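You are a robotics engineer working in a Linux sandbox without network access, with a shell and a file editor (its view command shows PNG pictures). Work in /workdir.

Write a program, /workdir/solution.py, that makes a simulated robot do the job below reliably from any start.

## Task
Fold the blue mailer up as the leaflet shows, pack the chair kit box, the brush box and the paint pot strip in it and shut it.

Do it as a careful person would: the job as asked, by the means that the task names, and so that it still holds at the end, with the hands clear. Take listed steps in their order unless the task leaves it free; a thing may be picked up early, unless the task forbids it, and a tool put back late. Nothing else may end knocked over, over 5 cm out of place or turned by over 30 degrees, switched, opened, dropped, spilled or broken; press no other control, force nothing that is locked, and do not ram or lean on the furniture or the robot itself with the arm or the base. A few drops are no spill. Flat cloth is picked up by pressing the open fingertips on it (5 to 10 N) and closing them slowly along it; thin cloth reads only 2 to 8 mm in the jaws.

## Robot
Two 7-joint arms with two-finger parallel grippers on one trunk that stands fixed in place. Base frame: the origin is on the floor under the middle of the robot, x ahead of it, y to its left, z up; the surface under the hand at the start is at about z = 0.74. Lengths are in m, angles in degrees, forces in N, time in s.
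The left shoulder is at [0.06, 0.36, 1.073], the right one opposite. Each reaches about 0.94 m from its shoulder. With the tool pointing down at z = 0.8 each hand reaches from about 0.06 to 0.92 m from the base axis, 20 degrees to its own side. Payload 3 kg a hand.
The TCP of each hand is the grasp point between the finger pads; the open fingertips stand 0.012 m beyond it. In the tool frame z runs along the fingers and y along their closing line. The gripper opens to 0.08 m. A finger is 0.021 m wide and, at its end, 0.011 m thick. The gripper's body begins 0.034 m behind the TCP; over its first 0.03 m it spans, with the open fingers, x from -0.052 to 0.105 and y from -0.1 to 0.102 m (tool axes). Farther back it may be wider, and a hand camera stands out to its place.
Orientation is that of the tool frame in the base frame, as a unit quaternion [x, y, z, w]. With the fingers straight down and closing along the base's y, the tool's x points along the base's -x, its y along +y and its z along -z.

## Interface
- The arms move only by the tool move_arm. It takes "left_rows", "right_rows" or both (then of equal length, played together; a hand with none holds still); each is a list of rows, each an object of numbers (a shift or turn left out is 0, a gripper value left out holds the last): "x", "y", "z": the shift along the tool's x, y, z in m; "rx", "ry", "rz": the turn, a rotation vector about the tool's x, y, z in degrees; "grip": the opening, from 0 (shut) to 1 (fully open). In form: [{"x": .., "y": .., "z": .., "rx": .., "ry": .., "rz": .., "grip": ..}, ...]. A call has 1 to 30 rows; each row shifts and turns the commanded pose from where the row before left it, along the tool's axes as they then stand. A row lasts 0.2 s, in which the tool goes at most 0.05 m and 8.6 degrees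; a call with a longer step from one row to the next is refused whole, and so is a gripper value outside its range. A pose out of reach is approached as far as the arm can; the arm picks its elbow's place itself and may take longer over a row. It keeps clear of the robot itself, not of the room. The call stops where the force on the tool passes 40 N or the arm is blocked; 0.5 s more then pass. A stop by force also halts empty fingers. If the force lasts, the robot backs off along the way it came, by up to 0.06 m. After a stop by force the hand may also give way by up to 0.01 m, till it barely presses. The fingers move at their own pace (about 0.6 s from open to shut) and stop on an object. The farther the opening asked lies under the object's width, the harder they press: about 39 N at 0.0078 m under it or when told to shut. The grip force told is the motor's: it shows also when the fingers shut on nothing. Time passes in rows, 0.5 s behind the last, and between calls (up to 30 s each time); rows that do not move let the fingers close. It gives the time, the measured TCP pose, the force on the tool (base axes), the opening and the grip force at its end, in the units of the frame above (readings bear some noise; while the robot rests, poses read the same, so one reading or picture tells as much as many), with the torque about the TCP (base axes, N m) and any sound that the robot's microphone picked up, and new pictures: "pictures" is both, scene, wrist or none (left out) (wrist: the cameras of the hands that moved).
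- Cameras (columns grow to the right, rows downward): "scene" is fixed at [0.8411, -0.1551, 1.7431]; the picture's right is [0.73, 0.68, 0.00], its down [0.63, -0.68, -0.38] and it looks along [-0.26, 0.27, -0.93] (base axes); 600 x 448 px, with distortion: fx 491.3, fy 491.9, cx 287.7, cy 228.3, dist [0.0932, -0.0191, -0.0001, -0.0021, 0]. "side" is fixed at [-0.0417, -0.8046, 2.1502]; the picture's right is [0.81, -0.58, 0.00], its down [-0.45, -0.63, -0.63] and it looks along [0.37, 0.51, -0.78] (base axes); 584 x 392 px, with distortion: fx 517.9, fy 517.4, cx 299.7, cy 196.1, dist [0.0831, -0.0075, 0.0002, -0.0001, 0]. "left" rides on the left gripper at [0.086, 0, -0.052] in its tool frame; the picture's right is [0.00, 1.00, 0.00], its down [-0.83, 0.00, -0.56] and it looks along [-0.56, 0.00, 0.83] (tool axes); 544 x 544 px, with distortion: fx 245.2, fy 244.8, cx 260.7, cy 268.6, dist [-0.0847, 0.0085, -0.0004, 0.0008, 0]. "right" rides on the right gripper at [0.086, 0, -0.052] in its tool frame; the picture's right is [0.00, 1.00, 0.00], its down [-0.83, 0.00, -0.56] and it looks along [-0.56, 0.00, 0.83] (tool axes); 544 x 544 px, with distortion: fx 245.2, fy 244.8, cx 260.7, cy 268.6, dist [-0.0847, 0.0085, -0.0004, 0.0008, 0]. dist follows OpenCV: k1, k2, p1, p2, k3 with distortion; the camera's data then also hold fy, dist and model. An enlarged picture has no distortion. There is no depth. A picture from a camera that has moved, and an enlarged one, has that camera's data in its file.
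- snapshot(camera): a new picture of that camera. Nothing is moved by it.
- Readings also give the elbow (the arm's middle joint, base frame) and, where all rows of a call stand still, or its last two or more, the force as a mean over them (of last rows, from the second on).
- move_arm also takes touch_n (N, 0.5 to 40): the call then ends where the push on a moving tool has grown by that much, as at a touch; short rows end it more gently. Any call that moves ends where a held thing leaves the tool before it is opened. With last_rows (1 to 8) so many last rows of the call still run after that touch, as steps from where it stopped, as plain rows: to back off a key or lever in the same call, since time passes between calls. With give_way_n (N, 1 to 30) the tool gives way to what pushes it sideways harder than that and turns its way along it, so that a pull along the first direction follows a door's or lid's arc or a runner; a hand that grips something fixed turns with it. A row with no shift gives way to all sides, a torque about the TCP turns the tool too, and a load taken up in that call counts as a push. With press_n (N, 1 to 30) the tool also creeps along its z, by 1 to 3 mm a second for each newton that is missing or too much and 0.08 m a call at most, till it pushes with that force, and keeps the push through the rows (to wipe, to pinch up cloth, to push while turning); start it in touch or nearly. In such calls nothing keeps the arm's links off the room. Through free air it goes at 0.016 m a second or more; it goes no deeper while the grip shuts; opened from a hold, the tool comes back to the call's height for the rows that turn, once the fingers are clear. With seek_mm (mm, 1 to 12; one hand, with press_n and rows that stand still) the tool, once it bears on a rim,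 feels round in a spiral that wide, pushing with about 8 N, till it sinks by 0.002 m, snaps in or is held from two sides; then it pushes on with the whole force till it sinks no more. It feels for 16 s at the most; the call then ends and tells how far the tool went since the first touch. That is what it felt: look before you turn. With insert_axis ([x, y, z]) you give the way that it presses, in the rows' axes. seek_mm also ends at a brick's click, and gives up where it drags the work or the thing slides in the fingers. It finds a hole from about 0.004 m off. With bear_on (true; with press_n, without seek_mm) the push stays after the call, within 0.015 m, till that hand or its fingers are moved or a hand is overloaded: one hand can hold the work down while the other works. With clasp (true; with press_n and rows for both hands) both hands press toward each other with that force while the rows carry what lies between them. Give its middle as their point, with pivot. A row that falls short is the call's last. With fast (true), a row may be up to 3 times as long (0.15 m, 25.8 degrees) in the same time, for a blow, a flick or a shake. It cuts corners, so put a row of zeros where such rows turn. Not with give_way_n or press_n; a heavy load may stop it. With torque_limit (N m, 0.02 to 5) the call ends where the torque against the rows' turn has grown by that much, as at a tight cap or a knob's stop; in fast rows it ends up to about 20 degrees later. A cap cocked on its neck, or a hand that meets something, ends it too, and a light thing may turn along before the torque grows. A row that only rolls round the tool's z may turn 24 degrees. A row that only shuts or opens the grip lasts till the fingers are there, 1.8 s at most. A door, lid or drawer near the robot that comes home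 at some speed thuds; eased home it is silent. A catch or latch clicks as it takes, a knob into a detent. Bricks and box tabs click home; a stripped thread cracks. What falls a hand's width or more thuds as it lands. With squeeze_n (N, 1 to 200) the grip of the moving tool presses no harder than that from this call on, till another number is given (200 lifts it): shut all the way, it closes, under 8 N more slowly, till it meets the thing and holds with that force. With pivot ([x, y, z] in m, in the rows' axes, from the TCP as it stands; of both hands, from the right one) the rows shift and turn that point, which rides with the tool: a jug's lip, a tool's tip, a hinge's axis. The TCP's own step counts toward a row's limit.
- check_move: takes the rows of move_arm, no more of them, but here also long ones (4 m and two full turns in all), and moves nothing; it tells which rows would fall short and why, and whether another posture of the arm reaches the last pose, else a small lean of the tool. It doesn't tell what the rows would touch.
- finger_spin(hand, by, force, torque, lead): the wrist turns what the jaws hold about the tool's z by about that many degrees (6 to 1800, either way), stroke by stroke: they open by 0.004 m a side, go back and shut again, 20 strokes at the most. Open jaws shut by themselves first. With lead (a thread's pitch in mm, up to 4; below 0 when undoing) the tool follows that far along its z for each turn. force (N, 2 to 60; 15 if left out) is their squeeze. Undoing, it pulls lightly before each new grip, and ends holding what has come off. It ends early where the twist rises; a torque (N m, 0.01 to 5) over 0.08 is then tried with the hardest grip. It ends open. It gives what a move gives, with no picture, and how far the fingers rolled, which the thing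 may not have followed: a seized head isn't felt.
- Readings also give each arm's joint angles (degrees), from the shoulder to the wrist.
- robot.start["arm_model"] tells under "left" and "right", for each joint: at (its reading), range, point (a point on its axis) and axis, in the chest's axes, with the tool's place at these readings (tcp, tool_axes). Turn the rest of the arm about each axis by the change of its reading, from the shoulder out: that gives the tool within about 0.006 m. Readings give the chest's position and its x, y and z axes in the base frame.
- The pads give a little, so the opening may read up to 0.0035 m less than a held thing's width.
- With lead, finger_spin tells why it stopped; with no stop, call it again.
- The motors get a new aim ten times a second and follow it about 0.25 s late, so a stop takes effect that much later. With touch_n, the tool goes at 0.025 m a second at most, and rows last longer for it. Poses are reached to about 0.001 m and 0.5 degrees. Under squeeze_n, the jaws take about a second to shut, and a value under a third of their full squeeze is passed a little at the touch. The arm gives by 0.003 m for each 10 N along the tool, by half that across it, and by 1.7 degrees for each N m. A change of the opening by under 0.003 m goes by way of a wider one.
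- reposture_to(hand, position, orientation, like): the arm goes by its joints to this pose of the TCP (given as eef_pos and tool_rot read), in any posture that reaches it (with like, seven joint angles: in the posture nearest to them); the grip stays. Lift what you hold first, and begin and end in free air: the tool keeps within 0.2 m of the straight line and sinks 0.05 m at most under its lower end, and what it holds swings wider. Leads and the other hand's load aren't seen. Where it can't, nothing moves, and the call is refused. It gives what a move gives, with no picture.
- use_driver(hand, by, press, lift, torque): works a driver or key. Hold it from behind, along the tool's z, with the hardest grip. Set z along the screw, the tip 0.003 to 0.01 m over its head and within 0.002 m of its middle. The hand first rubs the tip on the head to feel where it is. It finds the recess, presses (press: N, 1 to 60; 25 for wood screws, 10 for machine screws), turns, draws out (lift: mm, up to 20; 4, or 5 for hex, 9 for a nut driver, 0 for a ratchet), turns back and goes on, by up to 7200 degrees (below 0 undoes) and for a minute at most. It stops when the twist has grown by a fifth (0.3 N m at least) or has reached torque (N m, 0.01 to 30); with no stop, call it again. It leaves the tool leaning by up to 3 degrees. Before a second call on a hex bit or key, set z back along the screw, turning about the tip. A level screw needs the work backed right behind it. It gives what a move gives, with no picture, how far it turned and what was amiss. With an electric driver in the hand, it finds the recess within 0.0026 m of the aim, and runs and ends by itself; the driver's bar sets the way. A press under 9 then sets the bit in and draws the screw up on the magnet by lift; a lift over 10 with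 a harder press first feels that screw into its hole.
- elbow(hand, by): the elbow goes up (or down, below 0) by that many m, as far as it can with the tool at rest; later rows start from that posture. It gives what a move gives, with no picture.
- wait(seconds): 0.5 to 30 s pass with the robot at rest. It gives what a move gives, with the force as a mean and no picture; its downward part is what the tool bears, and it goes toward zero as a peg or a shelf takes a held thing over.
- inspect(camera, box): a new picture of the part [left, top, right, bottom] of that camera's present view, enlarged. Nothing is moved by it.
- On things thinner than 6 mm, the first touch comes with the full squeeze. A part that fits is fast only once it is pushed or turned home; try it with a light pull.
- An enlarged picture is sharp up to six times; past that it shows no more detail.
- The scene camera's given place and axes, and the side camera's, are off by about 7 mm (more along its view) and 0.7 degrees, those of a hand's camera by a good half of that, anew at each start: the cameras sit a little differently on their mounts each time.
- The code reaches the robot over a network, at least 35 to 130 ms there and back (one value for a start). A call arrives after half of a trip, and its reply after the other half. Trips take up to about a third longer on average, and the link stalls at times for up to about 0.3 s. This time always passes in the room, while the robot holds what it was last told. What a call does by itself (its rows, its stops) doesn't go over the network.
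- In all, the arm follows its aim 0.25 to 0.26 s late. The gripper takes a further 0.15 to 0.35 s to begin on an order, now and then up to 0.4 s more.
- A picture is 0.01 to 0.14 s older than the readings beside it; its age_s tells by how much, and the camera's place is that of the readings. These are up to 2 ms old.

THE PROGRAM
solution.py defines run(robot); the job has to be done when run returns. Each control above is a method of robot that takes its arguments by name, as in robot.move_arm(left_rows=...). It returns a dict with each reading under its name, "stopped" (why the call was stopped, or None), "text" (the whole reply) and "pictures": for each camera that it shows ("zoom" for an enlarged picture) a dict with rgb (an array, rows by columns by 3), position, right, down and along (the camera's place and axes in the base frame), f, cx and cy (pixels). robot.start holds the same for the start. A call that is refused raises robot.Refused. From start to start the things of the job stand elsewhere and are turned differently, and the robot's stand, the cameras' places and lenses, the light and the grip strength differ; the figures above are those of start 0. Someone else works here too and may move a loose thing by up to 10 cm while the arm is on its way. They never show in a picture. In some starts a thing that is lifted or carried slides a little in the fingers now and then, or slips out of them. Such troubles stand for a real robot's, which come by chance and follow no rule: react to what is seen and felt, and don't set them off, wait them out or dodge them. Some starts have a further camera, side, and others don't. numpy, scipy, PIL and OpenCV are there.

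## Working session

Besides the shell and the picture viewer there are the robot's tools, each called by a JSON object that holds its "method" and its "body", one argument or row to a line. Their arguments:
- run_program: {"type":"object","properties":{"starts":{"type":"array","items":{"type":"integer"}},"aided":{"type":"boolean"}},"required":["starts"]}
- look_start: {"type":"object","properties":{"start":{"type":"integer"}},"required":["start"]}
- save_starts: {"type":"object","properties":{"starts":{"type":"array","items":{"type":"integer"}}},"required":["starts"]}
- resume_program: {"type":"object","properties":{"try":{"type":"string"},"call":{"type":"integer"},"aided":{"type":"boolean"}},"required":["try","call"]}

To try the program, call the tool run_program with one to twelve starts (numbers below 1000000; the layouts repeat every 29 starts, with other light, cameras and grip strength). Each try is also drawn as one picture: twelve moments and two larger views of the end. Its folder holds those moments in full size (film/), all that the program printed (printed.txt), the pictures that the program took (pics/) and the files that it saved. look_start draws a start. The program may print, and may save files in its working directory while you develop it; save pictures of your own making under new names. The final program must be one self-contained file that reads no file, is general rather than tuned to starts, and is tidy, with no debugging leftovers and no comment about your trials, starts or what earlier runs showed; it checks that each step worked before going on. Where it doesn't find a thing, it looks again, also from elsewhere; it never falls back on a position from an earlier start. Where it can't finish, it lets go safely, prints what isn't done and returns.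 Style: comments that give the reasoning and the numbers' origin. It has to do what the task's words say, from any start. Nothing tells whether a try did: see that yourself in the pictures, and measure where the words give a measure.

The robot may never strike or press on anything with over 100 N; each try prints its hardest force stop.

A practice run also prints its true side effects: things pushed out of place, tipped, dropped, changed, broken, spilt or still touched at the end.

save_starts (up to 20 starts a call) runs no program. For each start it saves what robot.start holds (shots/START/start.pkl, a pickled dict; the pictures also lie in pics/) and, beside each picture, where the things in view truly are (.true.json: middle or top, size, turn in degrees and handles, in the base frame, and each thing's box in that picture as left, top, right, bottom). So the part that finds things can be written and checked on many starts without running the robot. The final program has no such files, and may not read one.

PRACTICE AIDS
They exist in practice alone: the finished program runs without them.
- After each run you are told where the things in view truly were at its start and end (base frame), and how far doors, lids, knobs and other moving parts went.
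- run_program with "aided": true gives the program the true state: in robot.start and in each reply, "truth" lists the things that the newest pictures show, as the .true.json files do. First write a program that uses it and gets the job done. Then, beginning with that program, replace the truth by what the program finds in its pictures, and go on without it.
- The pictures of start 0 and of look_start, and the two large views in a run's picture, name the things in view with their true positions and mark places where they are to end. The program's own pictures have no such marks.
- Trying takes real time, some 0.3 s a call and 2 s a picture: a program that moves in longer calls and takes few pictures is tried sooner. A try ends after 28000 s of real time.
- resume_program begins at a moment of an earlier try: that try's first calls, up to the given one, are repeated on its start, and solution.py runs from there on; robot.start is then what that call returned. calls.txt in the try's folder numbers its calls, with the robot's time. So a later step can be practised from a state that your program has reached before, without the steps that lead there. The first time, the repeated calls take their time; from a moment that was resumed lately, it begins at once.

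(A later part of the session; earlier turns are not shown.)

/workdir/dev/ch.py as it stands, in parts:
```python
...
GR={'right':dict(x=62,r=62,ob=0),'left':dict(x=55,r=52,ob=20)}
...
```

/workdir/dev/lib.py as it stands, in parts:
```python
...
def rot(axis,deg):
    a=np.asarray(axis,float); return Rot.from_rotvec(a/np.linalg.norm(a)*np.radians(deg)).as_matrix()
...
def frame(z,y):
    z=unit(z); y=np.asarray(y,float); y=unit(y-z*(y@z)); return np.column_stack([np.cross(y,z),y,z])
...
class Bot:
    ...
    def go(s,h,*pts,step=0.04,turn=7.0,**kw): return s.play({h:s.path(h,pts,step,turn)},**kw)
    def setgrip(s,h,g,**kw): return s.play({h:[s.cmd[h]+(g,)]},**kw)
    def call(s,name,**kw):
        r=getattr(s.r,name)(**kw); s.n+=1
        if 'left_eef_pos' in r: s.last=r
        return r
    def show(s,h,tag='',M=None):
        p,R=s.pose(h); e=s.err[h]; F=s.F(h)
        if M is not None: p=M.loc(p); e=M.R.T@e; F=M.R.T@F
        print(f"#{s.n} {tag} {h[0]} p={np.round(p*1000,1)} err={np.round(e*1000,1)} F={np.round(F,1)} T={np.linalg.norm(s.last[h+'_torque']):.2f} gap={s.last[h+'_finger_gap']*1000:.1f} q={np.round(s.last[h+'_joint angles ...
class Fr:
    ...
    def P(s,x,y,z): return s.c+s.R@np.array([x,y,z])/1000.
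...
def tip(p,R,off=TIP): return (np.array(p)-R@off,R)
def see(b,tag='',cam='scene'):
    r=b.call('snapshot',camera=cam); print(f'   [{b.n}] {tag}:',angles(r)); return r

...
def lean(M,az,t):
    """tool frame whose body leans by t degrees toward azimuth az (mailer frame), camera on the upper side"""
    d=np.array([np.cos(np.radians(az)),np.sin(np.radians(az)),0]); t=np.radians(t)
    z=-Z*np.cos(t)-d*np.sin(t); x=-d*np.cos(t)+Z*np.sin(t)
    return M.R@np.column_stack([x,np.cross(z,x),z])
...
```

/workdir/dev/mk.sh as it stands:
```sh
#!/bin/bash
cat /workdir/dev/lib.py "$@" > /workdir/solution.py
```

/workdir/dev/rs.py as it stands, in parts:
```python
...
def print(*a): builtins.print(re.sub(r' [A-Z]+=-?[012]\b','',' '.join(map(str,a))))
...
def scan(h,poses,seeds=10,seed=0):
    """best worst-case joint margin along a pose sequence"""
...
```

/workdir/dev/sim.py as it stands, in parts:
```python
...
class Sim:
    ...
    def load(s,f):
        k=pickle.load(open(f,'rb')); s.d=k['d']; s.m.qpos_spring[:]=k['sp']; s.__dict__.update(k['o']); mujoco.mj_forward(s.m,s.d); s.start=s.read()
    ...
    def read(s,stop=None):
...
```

```bash
cd /workdir; cat dev/sim.py; echo ------; cat dev/rs.py
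```

```text
"""Offline replica: card with crease law, two floating compliant hands, arm IK for reach."""
import mujoco, numpy as np, cv2, pickle, copy
from scipy.spatial import ConvexHull
from scipy.spatial.transform import Rotation as Rot
def rect(x0,x1,y0,y1): return [(x0,y0),(x1,y0),(x1,y1),(x0,y1)]
def mir(P,sx=1,sy=1): return [(x*sx,y*sy) for x,y in P]
EAR=[(85,54.3),(127,54.3),(132,59),(132,101),(107,114.5),(85,116)]
WING=[(77.2,121.7),(86.7,122.5),(96.4,125.8),(105.6,131.1),(115.8,140),(125.6,150.3),(135,163),(135,191),(77.2,212.2)]
TUCK=[(72.5,218.1),(72.5,259),(69.6,270),(61.5,278),(50.5,281)]
PAN={'front wall':('base',(0,-51.5),(0,-1),170,rect(-85,85,-117,-51.5)),
     'back wall':('base',(0,51.5),(0,1),170,rect(-85,85,51.5,118.6)),
     'lid':('back wall',(0,118.6),(0,1),155,rect(-77.5,77.5,118.6,218.1)),
     'tuck':('lid',(0,218.1),(0,1),145,TUCK+mir(TUCK,-1)[::-1])}
for n,s in(('left',-1),('right',1)):
    PAN[n+' front ear']=('front wall',(85*s,-85),(s,0),62,mir(EAR,s,-1))
    PAN[n+' back ear']=('back wall',(85*s,85),(s,0),62,mir(EAR,s))
    PAN[n+' outer wall']=('base',(88.2*s,0),(s,0),103,mir(rect(88.2,155.3,-52.7,52.7),s))
    PAN[n+' wall top']=(n+' outer wall',(155.3*s,0),(s,0),97,mir(rect(155.3,162.2,-48.7,48.7),s))
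    PAN[n+' inner wall']=(n+' wall top',(162.2*s,0),(s,0),97,mir([(162.2,-48.5),(226.5,-45.6),(226.5,45.6),(162.2,48.5)],s))
    PAN[n+' lid wing']=('lid',(77.2*s,167),(s,0),90,mir(WING,s))
ITEMS={'chair kit box':(112,52,16),'brush box':(125,32,16),'paint pot strip':(108,22,16)}
def V(a): return ' '.join(f'{v:.6g}' for v in np.ravel(a))
def boxv(x0,x1,y0,y1,z0,z1): return np.array([(x,y,z) for x in(x0,x1) for y in(y0,y1) for z in(z0,z1)],float)
def cylv(r,z0,z1,n=14): return np.array([(r*np.cos(a),r*np.sin(a),z) for a in np.arange(n)*2*np.pi/n for z in(z0,z1)])
class Arm:
    def __init__(s,m):
        s.at=np.radians(m['at']); s.rng=np.radians(m['range']); s.pt=np.array(m['point'])+[0,0,1.073]; s.ax=np.array(m['axis']); s.ax/=np.linalg.norm(s.ax,axis=1)[:,None]
        s.tcp=np.array(m['tcp'])+[0,0,1.073]; s.R=Rot.from_matrix(np.array(m['tool_axes']).T).as_matrix(); s.q=s.at.copy()
    def fk(s,q):
        R=np.eye(3); t=np.zeros(3); P=[];A=[]
        for i in range(7):
            P.append(R@s.pt[i]+t); A.append(R@s.ax[i])
            Q=cv2.Rodrigues(s.ax[i]*(q[i]-s.at[i]))[0]; t=t+R@(s.pt[i]-Q@s.pt[i]); R=R@Q
        return R@s.tcp+t,R@s.R,np.array(P),np.array(A)
    def ik(s,p,R,q=None,n=12):
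        q=(s.q if q is None else q).copy(); mid=s.rng.mean(1); half=(s.rng[:,1]-s.rng[:,0])/2
        for k in range(n):
            p1,R1,P,A=s.fk(q); e=np.r_[p-p1,0.3*cv2.Rodrigues(R@R1.T)[0].ravel()]
            J=np.vstack([np.cross(A,p1-P).T,0.3*A.T]); Ji=J.T@np.linalg.inv(J@J.T+1e-4*np.eye(6))
            u=(q-mid)/half; g=-0.3*u**7-0.02*np.array([q[0],0,q[2],0,q[4],0,0])
            dq=Ji@e+(k<n-3)*(np.eye(7)-np.linalg.pinv(J)@J)@g
            q=np.clip(q+dq*min(1,0.3/np.abs(dq).max()),s.rng[:,0],s.rng[:,1])
        p1,R1,_,_=s.fk(q); return q,np.linalg.norm(p1-p)+0.2*np.linalg.norm(cv2.Rodrigues(R@R1.T)[0])
    def balls(s,q):
        p,R,P,A=s.fk(q); out=[]; A[4]*=np.sign(A[4]@(P[4]-P[3]))
        def cap(a,b,r): out.extend([(*(a+(b-a)*t),r) for t in np.linspace(0,1,4)])
        cap(P[3]-0.06*A[3],P[3]+0.06*A[3],0.06); cap(P[4]-0.31*A[4],P[4]-0.21*A[4],0.06)
        cap(P[4]-0.2*A[4]-0.05*A[5],P[4]-0.075*A[5],0.04); cap(P[5]-0.07*A[5],P[5]+0.01*A[5],0.052)
        w=p-0.207*R[:,2]; cap(w-0.045*R[:,2],w+0.08*R[:,2],0.045); cap(P[5],w,0.05)
        cap(p+R@[0,-0.075,-0.062],p+R@[0,0.075,-0.062],0.036); cap(p+R@[0.05,0,-0.075],p+R@[0.09,0,-0.06],0.025)
        return np.array(out)
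class Sim:
    class Refused(Exception): pass
    def __init__(s,edge=0.452,c=(0.458,0.1),yaw=-90,start=25,mu=0.4,kc=0.145,weak=0.85,board=(0.6,-0.33,0),items=False,exc=1):
        s.meshes={}; s.shape={}; s.edge=edge; s.kc=kc; s.weak=weak; s.My={}; s.e=np.full(len(PAN),20.)
        def geom(name,v,extra=''):
            v=np.array(v,float)/1000; lo,hi=v.min(0),v.max(0); s.shape[name]=v
            if len(v)==8 and (np.isclose(v,lo)|np.isclose(v,hi)).all(): s.shape[name]=v-(lo+hi)/2; return f'<geom name="{name}" type="box" pos="{V((lo+hi)/2)}" size="{V((hi-lo)/2)}" {extra}/>'
            s.meshes[name]=v; return f'<geom name="{name}" type="mesh" mesh="{name}" {extra}/>'
        def panel(n,org):
            if n=='base': h=(0,0); poly=rect(-88.2,88.2,-51.5,51.5); x=f'<body name="base" pos="{c[0]} {c[1]} 0.7415" euler="0 0 {yaw}"><freejoint/>'
            else:
                _,h,d,L,poly=PAN[n]; k=kc*L/170/0.35*(s.weak if 'wall top' in n else s.weak*1.05 if 'inner' in n else 1); s.My[n]=k*0.35
                x=f'<body name="{n}" pos="{V((np.r_[h,0]-np.r_[org,0])/1000)}"><joint name="{n}" axis="{d[1]} {-d[0]} 0" stiffness="{k}" damping="{k*0.01}" frictionloss="{k*0.35*0.1}" solimpfriction="0.999 0.9999 0.001" solreffriction="0.005 1" armature="2e-5" range="-120 178"/>'
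            x+=geom(n,[(a-h[0],b-h[1],z) for a,b in poly for z in(-1.5,1.5)],'density="270"')
            return x+''.join(panel(k,h) for k,v in PAN.items() if v[0]==n)+'</body>'
        body=panel('base',None)+geom('table',boxv(edge*1e3,edge*1e3+700,-600,700,705,740)); eq=''; act=''
        Rb=Rot.from_euler('z',board[2],degrees=True)
        body+=geom('board',Rb.apply(boxv(-75,75,-125,125,740,752))+[board[0]*1e3,board[1]*1e3,0])
        for (n,d),o in zip(ITEMS.items(),(-85,0,75)):
            body+=f'<body name="{n}" pos="{V(Rb.apply([0,o/1e3,0.76])+[board[0],board[1],0])}" euler="0 0 {board[2]}">'+'<freejoint/>'*items+geom(n,boxv(-d[0]/2,d[0]/2,-d[1]/2,d[1]/2,-8,8),'mass="0.04"')+'</body>'
        st=pickle.load(open(f'/workdir/shots/{start}/start.pkl','rb')); s.arm={h:Arm(st['arm_model'][h]) for h in('left','right')}; s.cmd={}
        for h in('left','right'):
            p=np.array(st[h+'_eef_pos']); H=h[0].upper(); s.cmd[h]=(p,np.diag([-1.,1,-1]))
            body+=f'<body name="m{h}" mocap="true" pos="{V(p)}" quat="0 0 1 0"/><body name="w{h}" pos="{V(p)}" quat="0 0 1 0" gravcomp="1"><freejoint/><inertial pos="0 0 0" mass="20" diaginertia=".3 .3 .3"/><body name="{h}" gravcomp="1"><inertial pos="0 0 0" mass=".3" diaginertia=".002 .002 .002"/>'
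            for i,a in enumerate(np.eye(3)): body+=f'<joint name="{h}s{i}" type="slide" axis="{V(a)}" stiffness="{(6667,6667,3333)[i]}" damping="100"/>'
            for i,a in enumerate(np.eye(3)): body+=f'<joint name="{h}r{i}" axis="{V(a)}" stiffness="33.7" damping=".6"/>'
            body+=geom(H+'body',boxv(-31,31,-100,100,-100,-34))+geom(H+'cyl',cylv(51,-160,-43))+geom(H+'cam',boxv(81,102,-12,12,-72,-49))
            for g in(1,-1):
                f=H+('+' if g>0 else '-')
                body+=f'<body name="{f}" gravcomp="1"><inertial pos="0 0 0" mass=".1" diaginertia="1e-4 1e-4 1e-4"/><joint name="{f}" type="slide" axis="0 {g} 0" range="0 .04" damping="30" armature="1" solreflimit=".005 1" solimplimit=".99 .999 .001"/>'
                body+=geom(f+'tip',boxv(-10.5,10.5,0,11*g,-7,12),'condim="4"')+geom(f+'shank',np.r_[boxv(-10.5,10.5,1*g,13*g,-7,-7),boxv(-10.5,10.5,6*g,26*g,-34,-34)])+'</body>'
            body+='</body></body>'
            eq+=f'<weld body1="w{h}" body2="m{h}" solref=".01 1" solimp=".999 .9999 .001"/><joint joint1="{H}+" joint2="{H}-" solref=".005 1" solimp=".999 .9999 .001"/>'
            act+=f'<position name="{h}" joint="{H}+" kp="20000" forcerange="-78 78"/>'
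        for n,g in(('left',-1),('right',1)): eq+=f'<connect name="{n}" site1="tab{n}" site2="slot{n}" active="false" solref=".01 1"/>'
        for n,g in(('left',-1),('right',1)):
            body=body.replace(f'<geom name="{n} inner wall"',f'<site name="tab{n}" pos="{g*0.0668} 0 0"/><geom name="{n} inner wall"').replace('<geom name="base"',f'<site name="slot{n}" pos="{g*0.0813} 0 0.0003"/><geom name="base"')
        ex=''.join(f'<exclude body1="{a}" body2="{n} {e} ear"/>' for n in('left','right') for e in('front','back') for a in('base',n+' outer wall')[:exc])+''.join(f'<exclude body1="{H}+" body2="{H}-"/>' for H in'LR')
        xml=f'''<mujoco><option timestep=".0025" integrator="implicitfast" cone="elliptic" impratio="20" tolerance="1e-6" jacobian="sparse"/><default><geom friction="{mu} .002 0" solref=".005 1" solimp=".98 .999 .0005"/></default>
        <asset>{''.join(f'<mesh name="{n}" vertex="{V(v)}"/>' for n,v in s.meshes.items())}</asset><worldbody>{body}</worldbody><contact>{ex}</contact><equality>{eq}</equality><actuator>{act}</actuator></mujoco>'''
        s.m=mujoco.MjModel.from_xml_string(xml); s.d=mujoco.MjData(s.m); m,d=s.m,s.d
        s.adr=np.array([m.joint(n).qposadr[0] for n in PAN]); s.jid=np.array([m.joint(n).id for n in PAN]); s.M=np.array([s.My[n] for n in PAN]); s.gn=[m.geom(i).name for i in range(m.ngeom)]
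        for H in'LR':
            for g in'+-': d.joint(H+g).qpos=0.04
        d.ctrl[:]=0.04; s.grip={h:1. for h in s.cmd}; s.bear={}; s.sq={h:26 for h in s.cmd}; s.frames=[]; s.touch={}; s.notes={}; s.sound=[]; s.rec=None; s.pk=0
        s.faces={}
        for i,n in enumerate(s.gn):
            v=m.mesh_vert[m.mesh_vertadr[m.geom_dataid[i]]:][:m.mesh_vertnum[m.geom_dataid[i]]].astype(float) if n in s.meshes else s.shape[n]; hl=ConvexHull(v); F={}
            for t,e in zip(hl.simplices,hl.equations): F.setdefault(tuple(np.round(e[:3],2)+0.),set()).update(t)
            s.faces[n]=[]
            for e,t in F.items():
                P=v[list(t)]; u=P[0]-P.mean(0); w=np.cross(e,u); s.faces[n].append((np.array(e),P[np.argsort(np.arctan2((P-P.mean(0))@w,(P-P.mean(0))@u))]))
        s.run(0.2); s.start=s.read()
    def save(s,f): pickle.dump(dict(d=copy.copy(s.d),sp=s.m.qpos_spring.copy(),o={k:getattr(s,k) for k in('cmd','grip','bear','sq','arm','e')}),open(f,'wb'))
    def load(s,f):
        k=pickle.load(open(f,'rb')); s.d=k['d']; s.m.qpos_spring[:]=k['sp']; s.__dict__.update(k['o']); mujoco.mj_forward(s.m,s.d); s.start=s.read()
    def pose(s,n): b=s.d.body(n); return b.xpos.copy(),b.xmat.reshape(3,3).copy()
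    def force(s,h):
        a=s.m.joint(h+'s0').qposadr[0]; q=s.d.qpos[a:a+6]; R=s.pose(h)[1]; return R@(q[:3]*(6667,6667,3333)),R@q[3:]*33.7
    def tick(s,tgt):
        m,d=s.m,s.d
        for i,h in enumerate(('left','right')):
            p,R=tgt[h]; d.mocap_pos[i]=p; mujoco.mju_mat2Quat(d.mocap_quat[i],np.ascontiguousarray(R).ravel())
            now=d.joint(h[0].upper()+'+').qpos[0]; want=max(s.grip[h]*0.04 if s.grip[h]>0.01 else -1,now-s.sq[h]/1e4)
            d.ctrl[i]+=np.clip(want-d.ctrl[i],-0.00067,0.00067)
        th=np.degrees(d.qpos[s.adr]); r=np.degrees(m.qpos_spring[s.adr])
        s.e=np.maximum(s.e,np.where(th>0,0.5,0.6)*abs(th)+4); m.qpos_spring[s.adr]=np.radians(np.clip(r,th-s.e,th+s.e)); m.jnt_stiffness[s.jid]=s.M/np.radians(s.e)
        mujoco.mj_step(m,d,nstep=4)
        for n in('left','right'):
            e=m.equality(n).id
            if not d.eq_active[e] and np.linalg.norm(d.site('tab'+n).xpos-d.site('slot'+n).xpos)<0.002: d.eq_active[e]=1; s.sound.append('click')
    def watch(s):
        f=np.zeros(6); o={}
        for i in range(s.d.ncon):
            c=s.d.contact[i]; a,b=sorted((s.gn[c.geom1],s.gn[c.geom2]))
            if b in('table','board') and a[0] not in'LR' or a in('table','board'): continue
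            mujoco.mj_contactForce(s.m,s.d,i,f); o[a,b]=o.get((a,b),0)+f[0]
        for k,v in o.items():
            if v>0.3: s.touch[k]=max(s.touch.get(k,0),v)
    def run(s,T,to=None,press=None):
        a=dict(s.cmd); to=to or {}; n=int(round(T/0.01)); off={h:np.zeros(3) for h in a}
        w={h:cv2.Rodrigues(a[h][1].T@to[h][1])[0].ravel() for h in to}; pr={**s.bear,**(press or {})}
        for k in range(1,n+1):
            for h,(N,ax) in pr.items():
                u=s.cmd[h][1]@ax; f=-s.force(h)[0]@u; off[h]=off[h]+u*0.01*(max(0.016,0.002*N) if f<0.3 else np.clip(0.0015*(N-f),-0.03,0.03))
            for h in a: s.cmd[h]=(a[h][0]+off[h]+(to[h][0]-a[h][0])*k/n,a[h][1]@cv2.Rodrigues(w[h]*k/n)[0]) if h in to else (a[h][0]+off[h],a[h][1])
            s.tick(s.cmd)
            if k%5==0: s.watch()
            for h in to:
                F=s.force(h)[0]; s.pk=max(s.pk,np.linalg.norm(F))
                if np.linalg.norm(F)>40: return 'the force passed its limit '+h
                if s.tn and np.linalg.norm(F-s.F0[h])>s.tn: return 'touch'
    def reach(s):
        for h,A in s.arm.items():
            A.q,e=A.ik(*s.cmd[h],n=6); mg=np.degrees(np.minimum(A.q-A.rng[:,0],A.rng[:,1]-A.q))
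            if e>0.003: s.notes['REACH '+h]=max(s.notes.get('REACH '+h,0),round(e*1000))
            if mg.min()<6: s.notes[f'lim {h} j{mg.argmin()+1}']=round(np.degrees(A.q[mg.argmin()]))
        a,b=[A.balls(A.q) for A in s.arm.values()]
        g=(np.linalg.norm(a[:,None,:3]-b[None,:,:3],axis=2)-a[:,None,3]-b[None,:,3]).min()
        if g<0.07: s.notes['armgap']=min(s.notes.get('armgap',99),round(g*1000))
        for h,k in(('left',a),('right',b)):
            z=(k[:,2]-k[:,3]-0.74)[(k[:,0]+k[:,3]>s.edge)|(k[:,0]-k[:,3]<0.2)]
            if len(z) and z.min()<0.04: s.notes['low '+h]=min(s.notes.get('low '+h,99),round(z.min()*1000))
    def move_arm(s,left_rows=None,right_rows=None,touch_n=None,press_n=None,bear_on=False,insert_axis=(0,0,1),squeeze_n=None,pictures=None,fast=False):
        rows={h:r for h,r in(('left',left_rows),('right',right_rows)) if r}; stop=None; s.tn=touch_n; s.F0={h:s.force(h)[0] for h in rows}; s.sound=[]
        for h in rows:
            s.bear.pop(h,None)
            if squeeze_n: s.sq[h]=min(26,squeeze_n)
        pr={h:(press_n,np.array(insert_axis,float)) for h in rows} if press_n else None
        for i in range(len(list(rows.values())[0])):
            to={}; T=0.2
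            for h,rs in rows.items():
                r=rs[i]; p,R=s.cmd[h]; dv=np.array([r.get(k,0) for k in'xyz']); w=np.array([r.get('r'+k,0) for k in'xyz'])
                assert np.linalg.norm(dv)<0.0501*(1+2*fast) and np.linalg.norm(w)<8.61*(1+2*fast),'row too long'
                to[h]=(p+R@dv,R@cv2.Rodrigues(np.radians(w))[0])
                if touch_n: T=max(T,np.linalg.norm(dv)/0.025)
                if 'grip' in r:
                    if not dv.any() or np.abs(np.r_[dv,w]).max()<1e-9: T=max(T,abs(r['grip']-s.grip[h])*0.7)
                    s.grip[h]=r['grip']
            stop=s.run(T,to,pr); s.reach()
            if s.rec and i%s.rec==s.rec-1: s.shot()
            if stop: break
        s.tn=None; s.run(0.3,None,pr)
        if bear_on: s.bear.update(pr)
        return s.read(stop)
    tn=None
    def snapshot(s,camera=None): return s.read()
    def wait(s,seconds): s.run(min(seconds,1)); return s.read()
    def read(s,stop=None):
        r=dict(stopped=stop,text='\n'.join('sound: '+k for k in s.sound),time=s.d.time)
        for h in s.cmd:
            p,R=s.pose(h); F,T=s.force(h)
            r.update({h+'_eef_pos':p,h+'_tool_rot':Rot.from_matrix(R).as_quat(),h+'_contact_force':F,h+'_torque':T,h+'_finger_gap':2*s.d.joint(h[0].upper()+'+').qpos[0],h+'_joint angles':np.degrees(s.arm[h].q)})
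        def thing(n,k):
            p,R=s.pose(k); return dict(name=n,centre=np.round(p,4).tolist(),yaw=round(np.degrees(np.arctan2(R[1,0],R[0,0])),1),tilt=round(np.degrees(np.arccos(min(1,R[2,2])))))
        r['truth']=[thing('blue mailer','base')]+[thing(n,n) for n in ITEMS]+[dict(name='blue mailer '+n,now=np.degrees(s.d.qpos[a])) for n,a in zip(PAN,s.adr)]
        return r
    def report(s):
        o={}
        for (a,b),v in s.touch.items():
            k=a.replace('+tip','t').replace('-tip','t').replace('+shank','s').replace('-shank','s')+'/'+(''.join(w[0] for w in b.split()).upper() if ' ' in b else b)
            if ' ' in a: k=''.join(w[0] for w in a.split()).upper()+k[len(a):]
            o[k]=max(o.get(k,0),v)
        t=' '.join(f'{k}:{v:.0f}' for k,v in sorted(o.items()))+f' peak {s.pk:.0f} '+(str(s.notes) if s.notes else ''); s.touch={}; s.notes={}; s.pk=0; return t
    views=((-150,30),); size=(400,300); scale=900; at=None
    def shot(s,tag=''):
        for az,el in s.views: s.frames.append(s.draw(az,el,tag))
    def draw(s,az,el,tag=''):
        W,H=s.size; az,el=np.radians([az,el]); n=np.array([np.cos(az)*np.cos(el),np.sin(az)*np.cos(el),np.sin(el)]); r=np.array([-np.sin(az),np.cos(az),0]); C=np.array([r,np.cross(r,n),n])
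        c=s.pose('base')[0]+[0,0,0.05] if s.at is None else np.array(s.at); im=np.full((H,W,3),245,np.uint8); zb=np.full((H,W),-1e9); yy,xx=np.mgrid[:H,:W]; wire=[]
        for i,g in enumerate(s.gn):
            R=s.d.geom_xmat[i].reshape(3,3); col=np.array((200,200,200) if g in('table','board') else (230,90,60) if g[0]=='L' else (60,170,60) if g[0]=='R' else (220,180,90) if g in ITEMS else (90,140,230))
            for e,P in s.faces[g]:
                N=C@R@e
                if N[2]<1e-3: continue
                Q=(P@R.T+s.d.geom_xpos[i]-c)@C.T*s.scale+[W/2,H/2,0]; pts=np.round(Q[:,:2]*16).astype(np.int32)
                if g[1:] in('body','cyl','cam'):
                    if g[1:]!='cyl' or len(P)>4 or i%1==0 and abs(N[2])<0.3: wire.append((pts,col))
                    continue
                k=np.zeros((H,W),np.uint8); cv2.fillConvexPoly(k,pts,1,8,4); cv2.polylines(k,[pts],True,2,1,8,4)
                z=np.minimum(Q[0,2]-((xx-Q[0,0])*N[0]+(yy-Q[0,1])*N[1])/N[2],Q[:,2].max()); ok=(k>0)&(z>zb)
                zb[ok]=z[ok]; im[ok]=col*(0.6+0.4*abs(N@[0.3,-0.7,0.65])); im[ok&(k==2)]=col*0.35
        for pts,col in wire: cv2.polylines(im,[pts],True,col.tolist(),1,cv2.LINE_AA,4)
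        cv2.putText(im,tag,(3,13),0,0.45,(0,0,0),1); cv2.rectangle(im,(0,0),(W-1,H-1),(0,0,0)); return im
    def sheet(s,cols=4,f='/workdir/tmp/s.png'):
        F=s.frames+[s.frames[0]*0]*(-len(s.frames)%cols); cv2.imwrite(f,np.vstack([np.hstack(F[i:i+cols]) for i in range(0,len(F),cols)])[...,::-1]); s.frames=[]
------
import sys,time,builtins; sys.path.insert(0,'/workdir/dev')
from sim import *
import re
exec(open('/workdir/dev/lib.py').read()); exec(open('/workdir/dev/ch.py').read())
def print(*a): builtins.print(re.sub(r' [A-Z]+=-?[012]\b','',' '.join(map(str,a))))
def st(tag):
    see(b,tag); print('      ',S.report()); S.shot(tag)
def begin(load=None,**kw):
    global S,b
    S=Sim(**kw)
    if load: S.load(f'/workdir/tmp/{load}.pkl')
    b=Bot(S); b.cmd=dict(S.cmd)

def arm(h): return Arm(pickle.load(open('/workdir/shots/25/start.pkl','rb'))['arm_model'][h])
def scan(h,poses,seeds=10,seed=0):
    """best worst-case joint margin along a pose sequence"""
    A=arm(h); rng=np.random.default_rng(seed); best=(-999,None,None)
    for k in range(seeds):
        q=np.radians([20,20,10,120,rng.uniform(-130,130),60,rng.uniform(-180,100)]); q,e=A.ik(*poses[0],q=q,n=40)
        if e>0.002 or abs(q[2])>2: continue
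        worst=999; Q=[]; low=9
        for p in poses:
            q,e=A.ik(*p,q=q,n=14); Q.append(np.round(np.degrees(q)).astype(int)); k=A.balls(q); low=min(low,(k[:,2]-k[:,3]).min()-0.74)
            worst=min(worst,-e*1000 if e>0.002 else np.degrees(np.minimum(q-A.rng[:,0],A.rng[:,1]-q)).min())
        if worst>best[0]: best=(round(worst),Q,round(low*1000))
    return best
try: exec(sys.stdin.read())
except RuntimeError as e: st('FAIL'); S.sheet(3)
```

```bash
cd /workdir; ls runs/035_start25 runs/035_start25/pics | head -60; dev/lg; tail -5 runs/035_start25/calls.txt; ls tmp | head -50; ls shots/25 shots/25/pics
```

```text
runs/035_start25:
calls.txt
film
film.png
log.txt
pics
printed.txt
solution.py

runs/035_start25/pics:
138_side.json
138_side.png
142_side.json
142_side.png
144_side.json
144_side.png
146_side.json
146_side.png
148_side.json
148_side.png
150_side.json
150_side.png
152_side.json
152_side.png
155_side.json
155_side.png
158_side.json
158_side.png
/workdir/runs/035_start25
   [3] a: BW=60 FW=90 LBE=89 LFE=89 LIW=87 LOW=89 LWT=80 RWT=1 | [0.538, 0.068, 0.743] yaw -90.0 tilt 1
#4  l p=[-82.7  -2.9  43.5] err=[1.3 0.1 1.5] F=[ 3.7 -0.3  4.2] T=0.20 gap=15.7 q=[45, 28, -19, 131, 24, 23, 6]
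   [5] b: BW=60 FW=89 LBE=90 LFE=89 LIW=94 LOW=89 LWT=77 RWT=1 | [0.538, 0.069, 0.743] yaw -90.0 tilt 1
#6  l p=[-82.8  -2.9  43.3] err=[1.2 0.1 1.3] F=[3.3 0.4 4.5] T=0.19 gap=15.6 q=[45, 28, -19, 131, 24, 23, 6]
   [7] 5: BW=60 FW=89 LBE=90 LFE=89 LIW=94 LOW=89 LWT=76 RWT=1 | [0.538, 0.069, 0.743] yaw -90.0 tilt 1
#8  l p=[-82.2  -2.7  37.7] err=[ 1.1  0.3 -4.3] F=[ 1.8 -1.1 10. ] T=0.18 gap=15.6 q=[45, 29, -18, 131, 24, 23, 6]
   [9] 12: BW=60 FW=90 LBE=90 LFE=90 LIW=98 LOW=90 LWT=74 RWT=1 | [0.538, 0.069, 0.742] yaw -90.0 tilt 1
#10  l p=[-82.1  -2.4  35.3] err=[0.4 0.1 0.6] F=[-0.  -2.5 21.8] T=0.25 gap=15.8 q=[45, 30, -18, 131, 25, 22, 6]
   [11] 20: BW=60 FW=90 LBE=90 LFE=90 LIW=98 LOW=90 LWT=74 RWT=1 | [0.538, 0.069, 0.742] yaw -90.0 tilt 1
#12  l p=[-82.5  -2.2  35.1] err=[-0.4 -0.2  6.3] F=[ 1.3 -2.4 17.1] T=0.28 gap=14.6 q=[44, 30, -18, 131, 25, 22, 6]
   [13] 10: BW=60 FW=90 LBE=90 LFE=90 LIW=101 LOW=90 LWT=72 RWT=1 | [0.538, 0.069, 0.743] yaw -90.0 tilt 1
#14  l p=[-84.4  -2.1  35. ] err=[-2.3 -0.1  6.2] F=[-3.4 -3.7 19. ] T=0.41 gap=9.6 q=[44, 30, -18, 131, 25, 22, 6]
   [15] 0: BW=60 FW=90 LBE=90 LFE=90 LIW=110 LOW=90 LWT=69 RWT=1 | [0.538, 0.068, 0.743] yaw -90.0 tilt 1
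   [18] rolled: BW=60 FW=90 LBE=89 LFE=90 LIW=109 LOW=90 LWT=69 RWT=1 | [0.538, 0.068, 0.743] yaw -90.0 tilt 1
time: 216.7
left_eef_pos: [0.5341, 0.1543, 0.8602]
left_tool_rot: [0.003, 1.0, 0.002, -0.002]
left_contact_force: [0.9, 0.1, -0.1]
left_torque: [0.02, 0.0, -0.02]
left_finger_gap: 0.0282
left_grasp_force: 0.0
left_joint angles: [50.4, 17.2, -25.8, 133.7, 13.9, 31.8, 13.3]
left_elbow: [0.1922, 0.2563, 1.3538]
right_eef_pos: [0.4872, 0.0086, 0.8]
right_tool_rot: [-0.681, 0.685, 0.191, 0.178]
right_contact_force: [-1.0, -0.6, 0.8]
right_torque: [0.18, -0.09, 0.0]
right_finger_gap: 0.0031
right_grasp_force: 22.9
right_joint angles: [-12.6, 42.5, 45.4, 132.9, -7.4, 3.4, -61.0]
right_elbow: [0.324, -0.3588, 1.2696]
left joints allow a turn about the tool's z of: [240.0, -130.0]
chest position: [-0.0, -0.0002, 1.073]
chest axes: [[1.0, 0.0001, 0.0], [-0.0001, 1.0, 0.0001], [0.0, -0.0001, 1.0]]
122 214.1 s move_arm
123 214.2 s snapshot
124 215.4 s move_arm
125 216.7 s move_arm
126 216.8 s snapshot
a.png
b.png
ortho_raw.png
s.png
s1.pkl
s2.pkl
s3.pkl
sc0.png
sc1.png
sc2.png
sc3.png
shots/25:
pics
start.pkl

shots/25/pics:
000_left.json
000_left.png
000_left.true.json
000_right.json
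000_right.png
000_right.true.json
000_scene.json
000_scene.png
000_scene.true.json
000_side.json
000_side.png
000_side.true.json
```

View /workdir/start0/pics/000_scene.png

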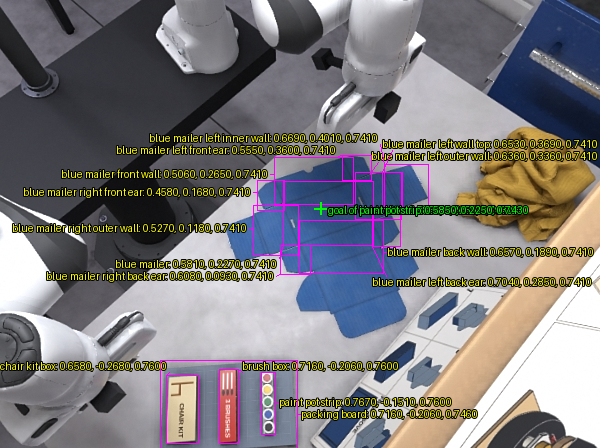

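View /workdir/runs/035_start25/film.png

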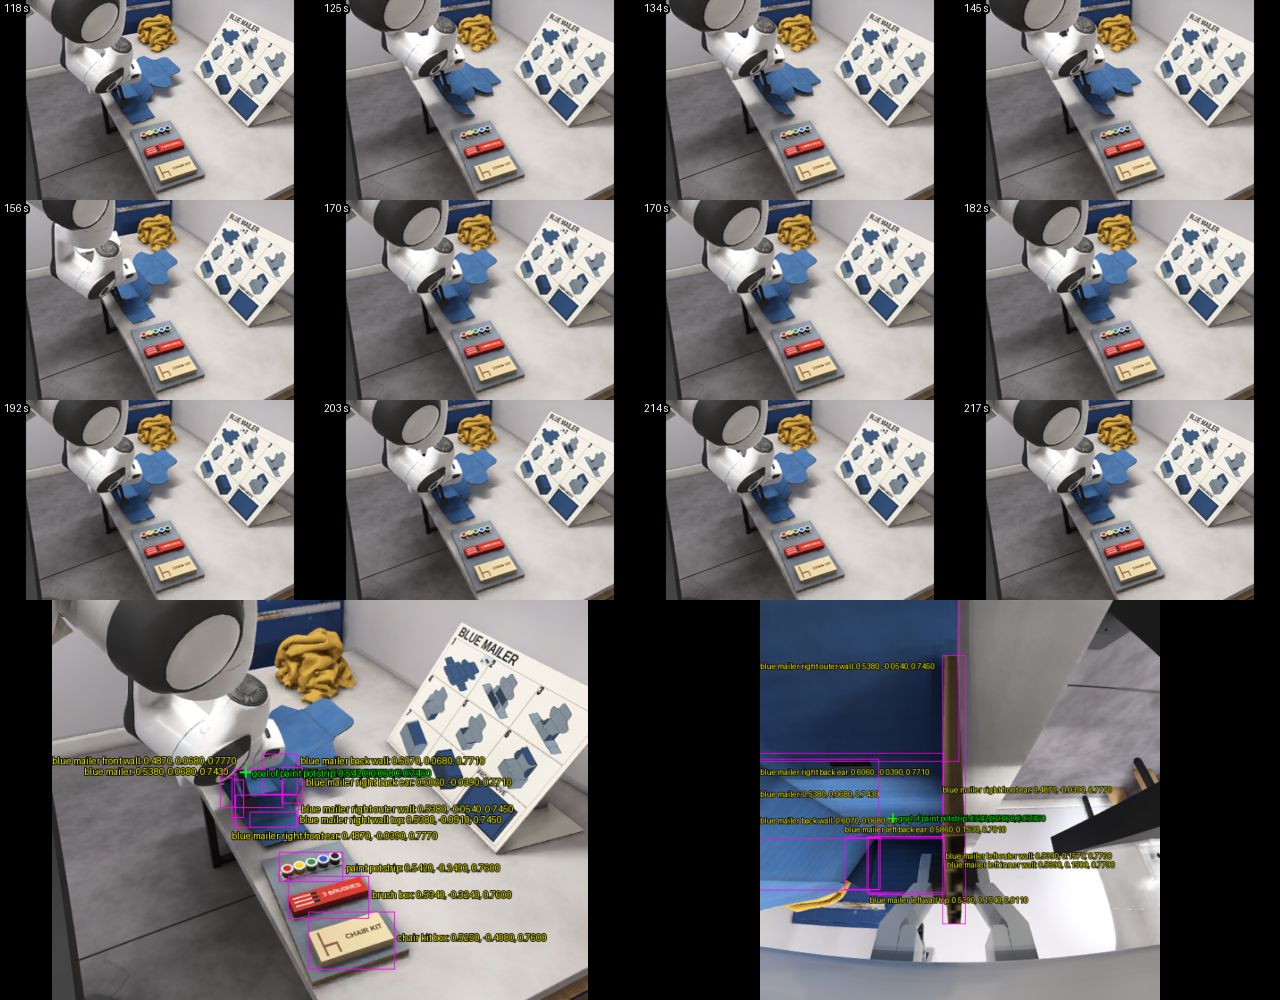

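```bash
cd /workdir; cat runs/035_start25/printed.txt | head; ls runs/035_start25/film; python3 -c "
import json
t=json.load(open('shots/25/pics/000_scene.true.json'))
print(json.dumps(t)[:5000])"
```

```text
00_118s.png
01_125s.png
02_134s.png
03_145s.png
04_156s.png
05_170s.png
06_170s.png
07_182s.png
08_192s.png
09_203s.png
10_214s.png
11_217s.png
{"time_s": 0.0, "things": [{"name": "blue mailer", "centre": [0.596, 0.073, 0.741], "size": [0.176, 0.103, 0.003], "yaw": -99.0, "tilt": 0, "foot_top_z": [0.74, 0.743], "box": [207, 166, 280, 223]}, {"name": "chair kit box", "centre": [0.525, -0.408, 0.76], "size": [0.112, 0.052, 0.016], "yaw": -6.0, "tilt": 0, "foot_top_z": [0.752, 0.768], "box": [287, 349, 383, 413]}, {"name": "blue mailer inside", "top": [0.6, 0.073, 0.743], "size": [0.132, 0.076], "yaw": -99.0}, {"name": "brush box", "centre": [0.534, -0.324, 0.76], "size": [0.125, 0.032, 0.016], "yaw": -6.0, "tilt": 0, "foot_top_z": [0.752, 0.768], "box": [264, 309, 354, 356]}, {"name": "paint pot strip", "centre": [0.542, -0.249, 0.76], "size": [0.108, 0.022, 0.016], "yaw": -6.0, "tilt": 0, "foot_top_z": [0.752, 0.768], "box": [254, 282, 325, 315]}, {"name": "blue mailer left back ear", "centre": [0.694, 0.167, 0.741], "handles": [[0.693, 0.185, 0.741]], "moves": "turns", "axis": [0.99, -0.15, 0.0], "pivot": [0.693, 0.145, 0.741], "now": 0.0, "shut_open": [90.0, 0.0], "box": [252, 152, 284, 166]}, {"name": "blue mailer left outer wall", "centre": [0.614, 0.194, 0.741], "moves": "turns", "axis": [0.99, -0.15, 0.0], "pivot": [0.609, 0.161, 0.741], "now": -0.0, "shut_open": [90.0, 0.0], "box": [200, 154, 255, 174]}, {"name": "blue mailer back wall", "centre": [0.68, 0.061, 0.741], "moves": "turns", "axis": [-0.15, -0.99, 0.0], "pivot": [0.647, 0.066, 0.741], "now": -0.0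, "shut_open": [90.0, 0.0], "box": [256, 162, 313, 212]}, {"name": "blue mailer left wall top", "centre": [0.619, 0.231, 0.741], "moves": "turns", "axis": [0.99, -0.15, 0.0], "pivot": [0.619, 0.227, 0.741], "now": -0.0, "shut_open": [90.0, 0.0], "box": [201, 153, 227, 158]}, {"name": "blue mailer left front ear", "centre": [0.529, 0.192, 0.741], "handles": [[0.535, 0.208, 0.741]], "moves": "turns", "axis": [0.99, -0.15, 0.0], "pivot": [0.524, 0.17, 0.741], "now": -0.0, "shut_open": [90.0, 0.0], "box": [174, 164, 205, 180]}, {"name": "blue mailer left inner wall", "centre": [0.625, 0.266, 0.741], "handles": [[0.628, 0.291, 0.741]], "moves": "turns", "axis": [0.99, -0.15, 0.0], "pivot": [0.62, 0.234, 0.741], "now": -0.0, "shut_open": [90.0, 0.0], "box": [197, 138, 227, 157]}, {"name": "blue mailer left lid wing", "centre": [0.777, 0.149, 0.741], "handles": [[0.79, 0.173, 0.741]], "moves": "turns", "axis": [0.99, -0.15, 0.0], "pivot": [0.772, 0.125, 0.741], "now": 0.0, "shut_open": [90.0, 0.0], "box": [287, 146, 326, 164]}, {"name": "blue mailer front wall", "centre": [0.512, 0.086, 0.741], "moves": "turns", "axis": [0.15, 0.99, 0.0], "pivot": [0.545, 0.081, 0.741], "now": 0.0, "shut_open": [90.0, 0.0], "box": [175, 175, 226, 229]}, {"name": "blue mailer lid", "centre": [0.762, 0.048, 0.741], "moves": "turns", "axis": [-0.15, -0.99, 0.0], "pivot": [0.713, 0.056, 0.741], "now": -0.0, "shut_open": [90.0, 0.0], "box": [287, 156, 359, 204]}, {"name": "blue mailer right back ear", "centre": [0.662, -0.045, 0.741], "handles": [[0.656, -0.061, 0.741]], "moves": "turns", "axis": [-0.99, 0.15, 0.0], "pivot": [0.668, -0.023, 0.741], "now": 0.0, "shut_open": [90.0, 0.0], "box": [281, 205, 315, 226]}, {"name": "blue mailer right outer wall", "centre": [0.578, -0.047, 0.741], "moves": "turns",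 "axis": [-0.99, 0.15, 0.0], "pivot": [0.583, -0.014, 0.741], "now": -0.0, "shut_open": [90.0, 0.0], "box": [226, 212, 292, 245]}]}
```

```bash
cd /workdir; cat > dev/e16.py <<'E'
def run(robot):
    b=Bot(robot); E=0.452
    def st(tag): see(b,tag,'side')
    GR['right'].update(r=59.8,ob=30); M=Fr([0.538,0.068,0.74],-90); h='left'
    st('start')
    b.setgrip('right',0.5); st('released'); b.call('wait',seconds=3); st('later')
    b.setgrip('right',0); st('pinched')
    R=M.R@rot(Y,-60)@frame(-Z,-X)
    print(R)
    def at(x,y,z): return tip(M.P(x,y,z),R)
    b.go(h,at(-150,0,150)+(0,),at(-190,105,120),at(-170,105,35),at(-65,105,30),step=0.02); b.show(h,'behind',M); st('behind')
    for y in (90,80,72,66,62):
        b.go(h,at(-65,y,30),step=0.004); b.show(h,'push',M); st(y)
    b.go(h,at(-65,100,30),step=0.01); st('back')
    b.go(h,at(-190,100,40),at(-190,60,150),step=0.02); st('away'); see(b,'scene')
E
python3 dev/rs.py <<'E'
for t in (50,60):
  M=Fr([0.538,0.068,0.74],-90)
  R=M.R@rot(Y,-t)@frame(-Z,-X)
  def at(x,y,z): return tip(M.P(x,y,z),R)
  print(t,scan('left',[at(-150,0,150),at(-190,105,120),at(-170,105,35),at(-65,105,30),at(-65,62,30)]))
  R=lean(M,180,t)
  print(t,scan('left',[at(-150,0,150),at(-190,105,120),at(-170,105,35),at(-65,105,30),at(-65,62,30)]))
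E
```

```text
50 (38, [array([ -7,  12,  10, 136,  66,  54, -49]), array([-10,  30,   8, 114,  58,  58, -45]), array([-10,  41,  11, 110,  61,  51, -51]), array([ -5,  43,  18, 109,  65,  42, -47]), array([ -8,  40,  21, 117,  68,  39, -52])], -16)
50 (38, [array([  1,  12,   2, 136,  67,  56,  40]), array([ -4,  29,   1, 114,  61,  60,  44]), array([ -5,  40,   6, 110,  64,  54,  38]), array([ -1,  43,  13, 108,  68,  44,  42]), array([ -4,  39,  17, 117,  71,  41,  37])], 42)
60 (40, [array([ -4,  16,   2, 134,  72,  65, -56]), array([ -8,  33,   2, 112,  66,  68, -51]), array([ -9,  44,   6, 107,  68,  62, -57]), array([ -4,  46,  14, 107,  73,  53, -55]), array([ -7,  42,  17, 115,  76,  50, -60])], -34)
60 (40, [array([ -3,  16,   2, 134,  72,  65,  34]), array([ -7,  33,   2, 112,  67,  68,  38]), array([ -8,  44,   6, 107,  69,  63,  33]), array([ -4,  46,  13, 107,  73,  53,  35]), array([ -7,  42,  17, 115,  76,  51,  30])], 31)
```

```bash
cd /workdir; python3 - <<'E'
s=open('dev/e16.py').read()
s=s.replace("R=M.R@rot(Y,-60)@frame(-Z,-X)\n    print(R)","R=lean(M,190,52)").replace("at(-65,105,30)","at(-74,105,25)").replace("at(-65,y,30)","at(-74,y,25)").replace("at(-65,100,30)","at(-74,100,25)").replace("(90,80,72,66,62)","(90,80,72,67,63)").replace("at(-170,105,35)","at(-170,105,25)")
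open('dev/e16.py','w').write(s)
E
dev/mk.sh dev/ch.py dev/e16.py
```

```text
(no output)
```

{"method": "resume_program", "body": {
  "try": "035_start25",
  "call": 126,
  "aided": true
}}

```text
start 25: the program ran to its end; ended at 242 s after 25 calls; force stops 0; side effects: mailer front is still touched; mailer right front ear is still touched; picture: runs/036_start25/film.png
truly, at the start (base frame, m): blue mailer middle [0.596, 0.073, 0.741], turned -99.0 degrees; chair kit box middle [0.525, -0.408, 0.76], turned -6.0 degrees; blue mailer inside top [0.6, 0.073, 0.743], turned -99.0 degrees; brush box middle [0.534, -0.324, 0.76], turned -6.0 degrees; paint pot strip middle [0.542, -0.249, 0.76], turned -6.0 degrees; blue mailer left back ear middle [0.694, 0.167, 0.741], turned to 0.0 degrees (shut 90.0, open 0.0); blue mailer left outer wall middle [0.614, 0.194, 0.741], turned to -0.0 degrees (shut 90.0, open 0.0); blue mailer back wall middle [0.68, 0.061, 0.741], turned to -0.0 degrees (shut 90.0, open 0.0); blue mailer left wall top middle [0.619, 0.231, 0.741], turned to -0.0 degrees (shut 90.0, open 0.0); blue mailer left front ear middle [0.529, 0.192, 0.741], turned to -0.0 degrees (shut 90.0, open 0.0); blue mailer left inner wall middle [0.625, 0.266, 0.741], turned to -0.0 degrees (shut 90.0, open 0.0); blue mailer left lid wing middle [0.777, 0.149, 0.741], turned to 0.0 degrees (shut 90.0, open 0.0); blue mailer front wall middle [0.512, 0.086, 0.741], turned to 0.0 degrees (shut 90.0, open 0.0); blue mailer lid middle [0.762, 0.048, 0.741], turned to -0.0 degrees (shut 90.0, open 0.0); blue mailer right back ear middle [0.662, -0.045, 0.741], turned to 0.0 degrees (shut 90.0, open 0.0); blue mailer right outer wall middle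 [0.578, -0.047, 0.741], turned to -0.0 degrees (shut 90.0, open 0.0)
truly, at the end (base frame, m): blue mailer middle [0.538, 0.064, 0.745], turned -90.0 degrees; chair kit box middle [0.525, -0.408, 0.76], turned -6.0 degrees; blue mailer inside top [0.542, 0.064, 0.747], turned -90.0 degrees; brush box middle [0.534, -0.324, 0.76], turned -6.0 degrees; paint pot strip middle [0.542, -0.249, 0.76], turned -6.0 degrees; blue mailer right front ear middle [0.487, -0.043, 0.782], turned to -1.3 degrees (shut 90.0, open 0.0); blue mailer front wall middle [0.487, 0.065, 0.782], turned to 87.1 degrees (shut 90.0, open 0.0); blue mailer right outer wall middle [0.538, -0.058, 0.747], turned to 0.3 degrees (shut 90.0, open 0.0); blue mailer right wall top middle [0.538, -0.094, 0.747], turned to 0.9 degrees (shut 90.0, open 0.0); blue mailer right back ear middle [0.605, -0.043, 0.771], turned to 0.4 degrees (shut 90.0, open 0.0); blue mailer left wall top middle [0.542, 0.195, 0.799], turned to 45.5 degrees (shut 90.0, open 0.0); blue mailer back wall middle [0.606, 0.064, 0.772], turned to 64.1 degrees (shut 90.0, open 0.0); blue mailer left inner wall middle [0.543, 0.166, 0.817], turned to 57.9 degrees (shut 90.0, open 0.0); blue mailer left front ear middle [0.51, 0.151, 0.78], turned to 86.2 degrees (shut 90.0, open 0.0); blue mailer right inner wall middle [0.538, -0.13, 0.749], turned to 0.2 degrees (shut 90.0, open 0.0); blue mailer left lid wing middle [0.673, 0.163, 0.807], turned to -30.8 degrees (shut 90.0, open 0.0)
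truly, parts that move: blue mailer left back ear turns from 90 (shut) to 0 (open) degrees: 0 at the start, 0 to 90.1 on the way, 90.1 at the end; blue mailer left outer wall turns from 90 (shut) to 0 (open) degrees: -0 at the start, -0 to 90.4 on the way, 90.4 at the end; blue mailer back wall turns from 90 (shut) to 0 (open) degrees: -0 at the start, -0 to 88.4 on the way, 64.1 at the end; blue mailer left wall top turns from 90 (shut) to 0 (open) degrees: -0 at the start, -0 to 79.7 on the way, 45.5 at the end; blue mailer left front ear turns from 90 (shut) to 0 (open) degrees: -0 at the start, -0 to 90.1 on the way, 86.2 at the end; blue mailer left inner wall turns from 90 (shut) to 0 (open) degrees: -0 at the start, -0 to 109.4 on the way, 57.9 at the end; blue mailer left lid wing turns from 90 (shut) to 0 (open) degrees: 0 at the start, -58.7 to 0.2 on the way, -30.8 at the end; blue mailer front wall turns from 90 (shut) to 0 (open) degrees: 0 at the start, 0 to 91.9 on the way, 87.1 at the end
```

```bash
cd /workdir; dev/lg
```

```text
/workdir/runs/036_start25
   [1] start: BW=60 FW=90 LBE=89 LFE=90 LIW=108 LOW=90 LWT=71 RWT=1 | [0.538, 0.068, 0.743] yaw -90.0 tilt 1
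   [3] released: BW=60 FW=55 LBE=78 LFE=82 LIW=63 LOW=50 LWT=44 RWT=1 | [0.549, 0.069, 0.749] yaw -88.0 tilt 8
   [5] later: BW=60 FW=55 LBE=78 LFE=82 LIW=63 LOW=50 LWT=44 RWT=1 | [0.549, 0.069, 0.749] yaw -88.0 tilt 8
   [7] pinched: BW=59 FW=86 LBE=78 LFE=84 LIW=63 LOW=49 LWT=44 RWT=1 | [0.538, 0.066, 0.746] yaw -90.0 tilt 5
#9 behind l p=[-93.5 108.   36. ] err=[-10.2   4.6   3.6] F=[-14.8   7.9   6.2] T=1.08 gap=0.1 q=[26, 42, -18, 111, 93, 58, 38]
   [10] behind: BW=63 FW=92 LBE=80 LIW=54 LOW=73 LWT=58 L=-47 RFE=5 | [0.539, 0.055, 0.745] yaw -95.0 tilt 2
#11 push l p=[-86.   90.2  33.1] err=[-2.7  1.8  0.7] F=[-5.1  1.   2.4] T=0.39 gap=0.1 q=[27, 41, -18, 114, 95, 57, 35]
   [12] 90: BW=88 FW=89 LBE=90 LFE=90 LIW=58 LLW=-52 LOW=90 LWT=47 L=-45 | [0.54, 0.06, 0.745] yaw -92.0 tilt 2
#13 push l p=[-87.3  80.6  33.4] err=[-4.   2.2  1. ] F=[-4.9  3.   1.4] T=0.43 gap=0.1 q=[27, 40, -17, 116, 96, 56, 34]
   [14] 80: BW=88 FW=90 LBE=90 LFE=90 LIW=58 LLW=-58 LOW=90 LWT=47 L=-44 RFE=-2 | [0.537, 0.062, 0.745] yaw -90.0 tilt 2
#15 push l p=[-87.6  73.   34.1] err=[-4.3  2.6  1.7] F=[-5.   2.7  0.3] T=0.34 gap=0.1 q=[27, 39, -17, 118, 96, 56, 33]
   [16] 72: BW=88 FW=90 LBE=90 LFE=90 LIW=58 LLW=-58 LOW=90 LWT=47 L=-44 RFE=-3 | [0.536, 0.062, 0.745] yaw -90.0 tilt 2
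#17 push l p=[-88.4  68.5  34. ] err=[-5.1  3.1  1.6] F=[-6.3  6.3  1.7] T=0.20 gap=0.1 q=[27, 38, -17, 119, 97, 56, 33]
   [18] 67: BW=88 FW=91 LBE=90 LFE=90 LIW=58 LLW=-58 LOW=90 LWT=46 L=-44 RFE=-3 | [0.534, 0.063, 0.745] yaw -89.0 tilt 2
#19 push l p=[-88.9  65.5  33.8] err=[-5.6  4.1  1.4] F=[-5.6  7.   3.2] T=0.20 gap=0.1 q=[27, 38, -17, 119, 97, 55, 32]
   [20] 63: BW=88 FW=92 LBE=90 LFE=90 LIW=58 LLW=-59 LOW=90 LWT=46 RFE=-3 | [0.532, 0.063, 0.745] yaw -89.0 tilt 2
   [22] back: BW=81 FW=87 LBE=90 LFE=90 LIW=58 LLW=-50 LOW=90 LWT=46 L=-39 | [0.543, 0.06, 0.746] yaw -92.0 tilt 3
   [24] away: BW=64 FW=87 LFE=86 LIW=58 LLW=-31 LWT=46 ROW=0 | [0.538, 0.064, 0.746] yaw -90.0 tilt 4
   [25] scene: BW=64 FW=87 LFE=86 LIW=58 LLW=-31 LWT=46 ROW=0 | [0.538, 0.064, 0.746] yaw -90.0 tilt 4
```

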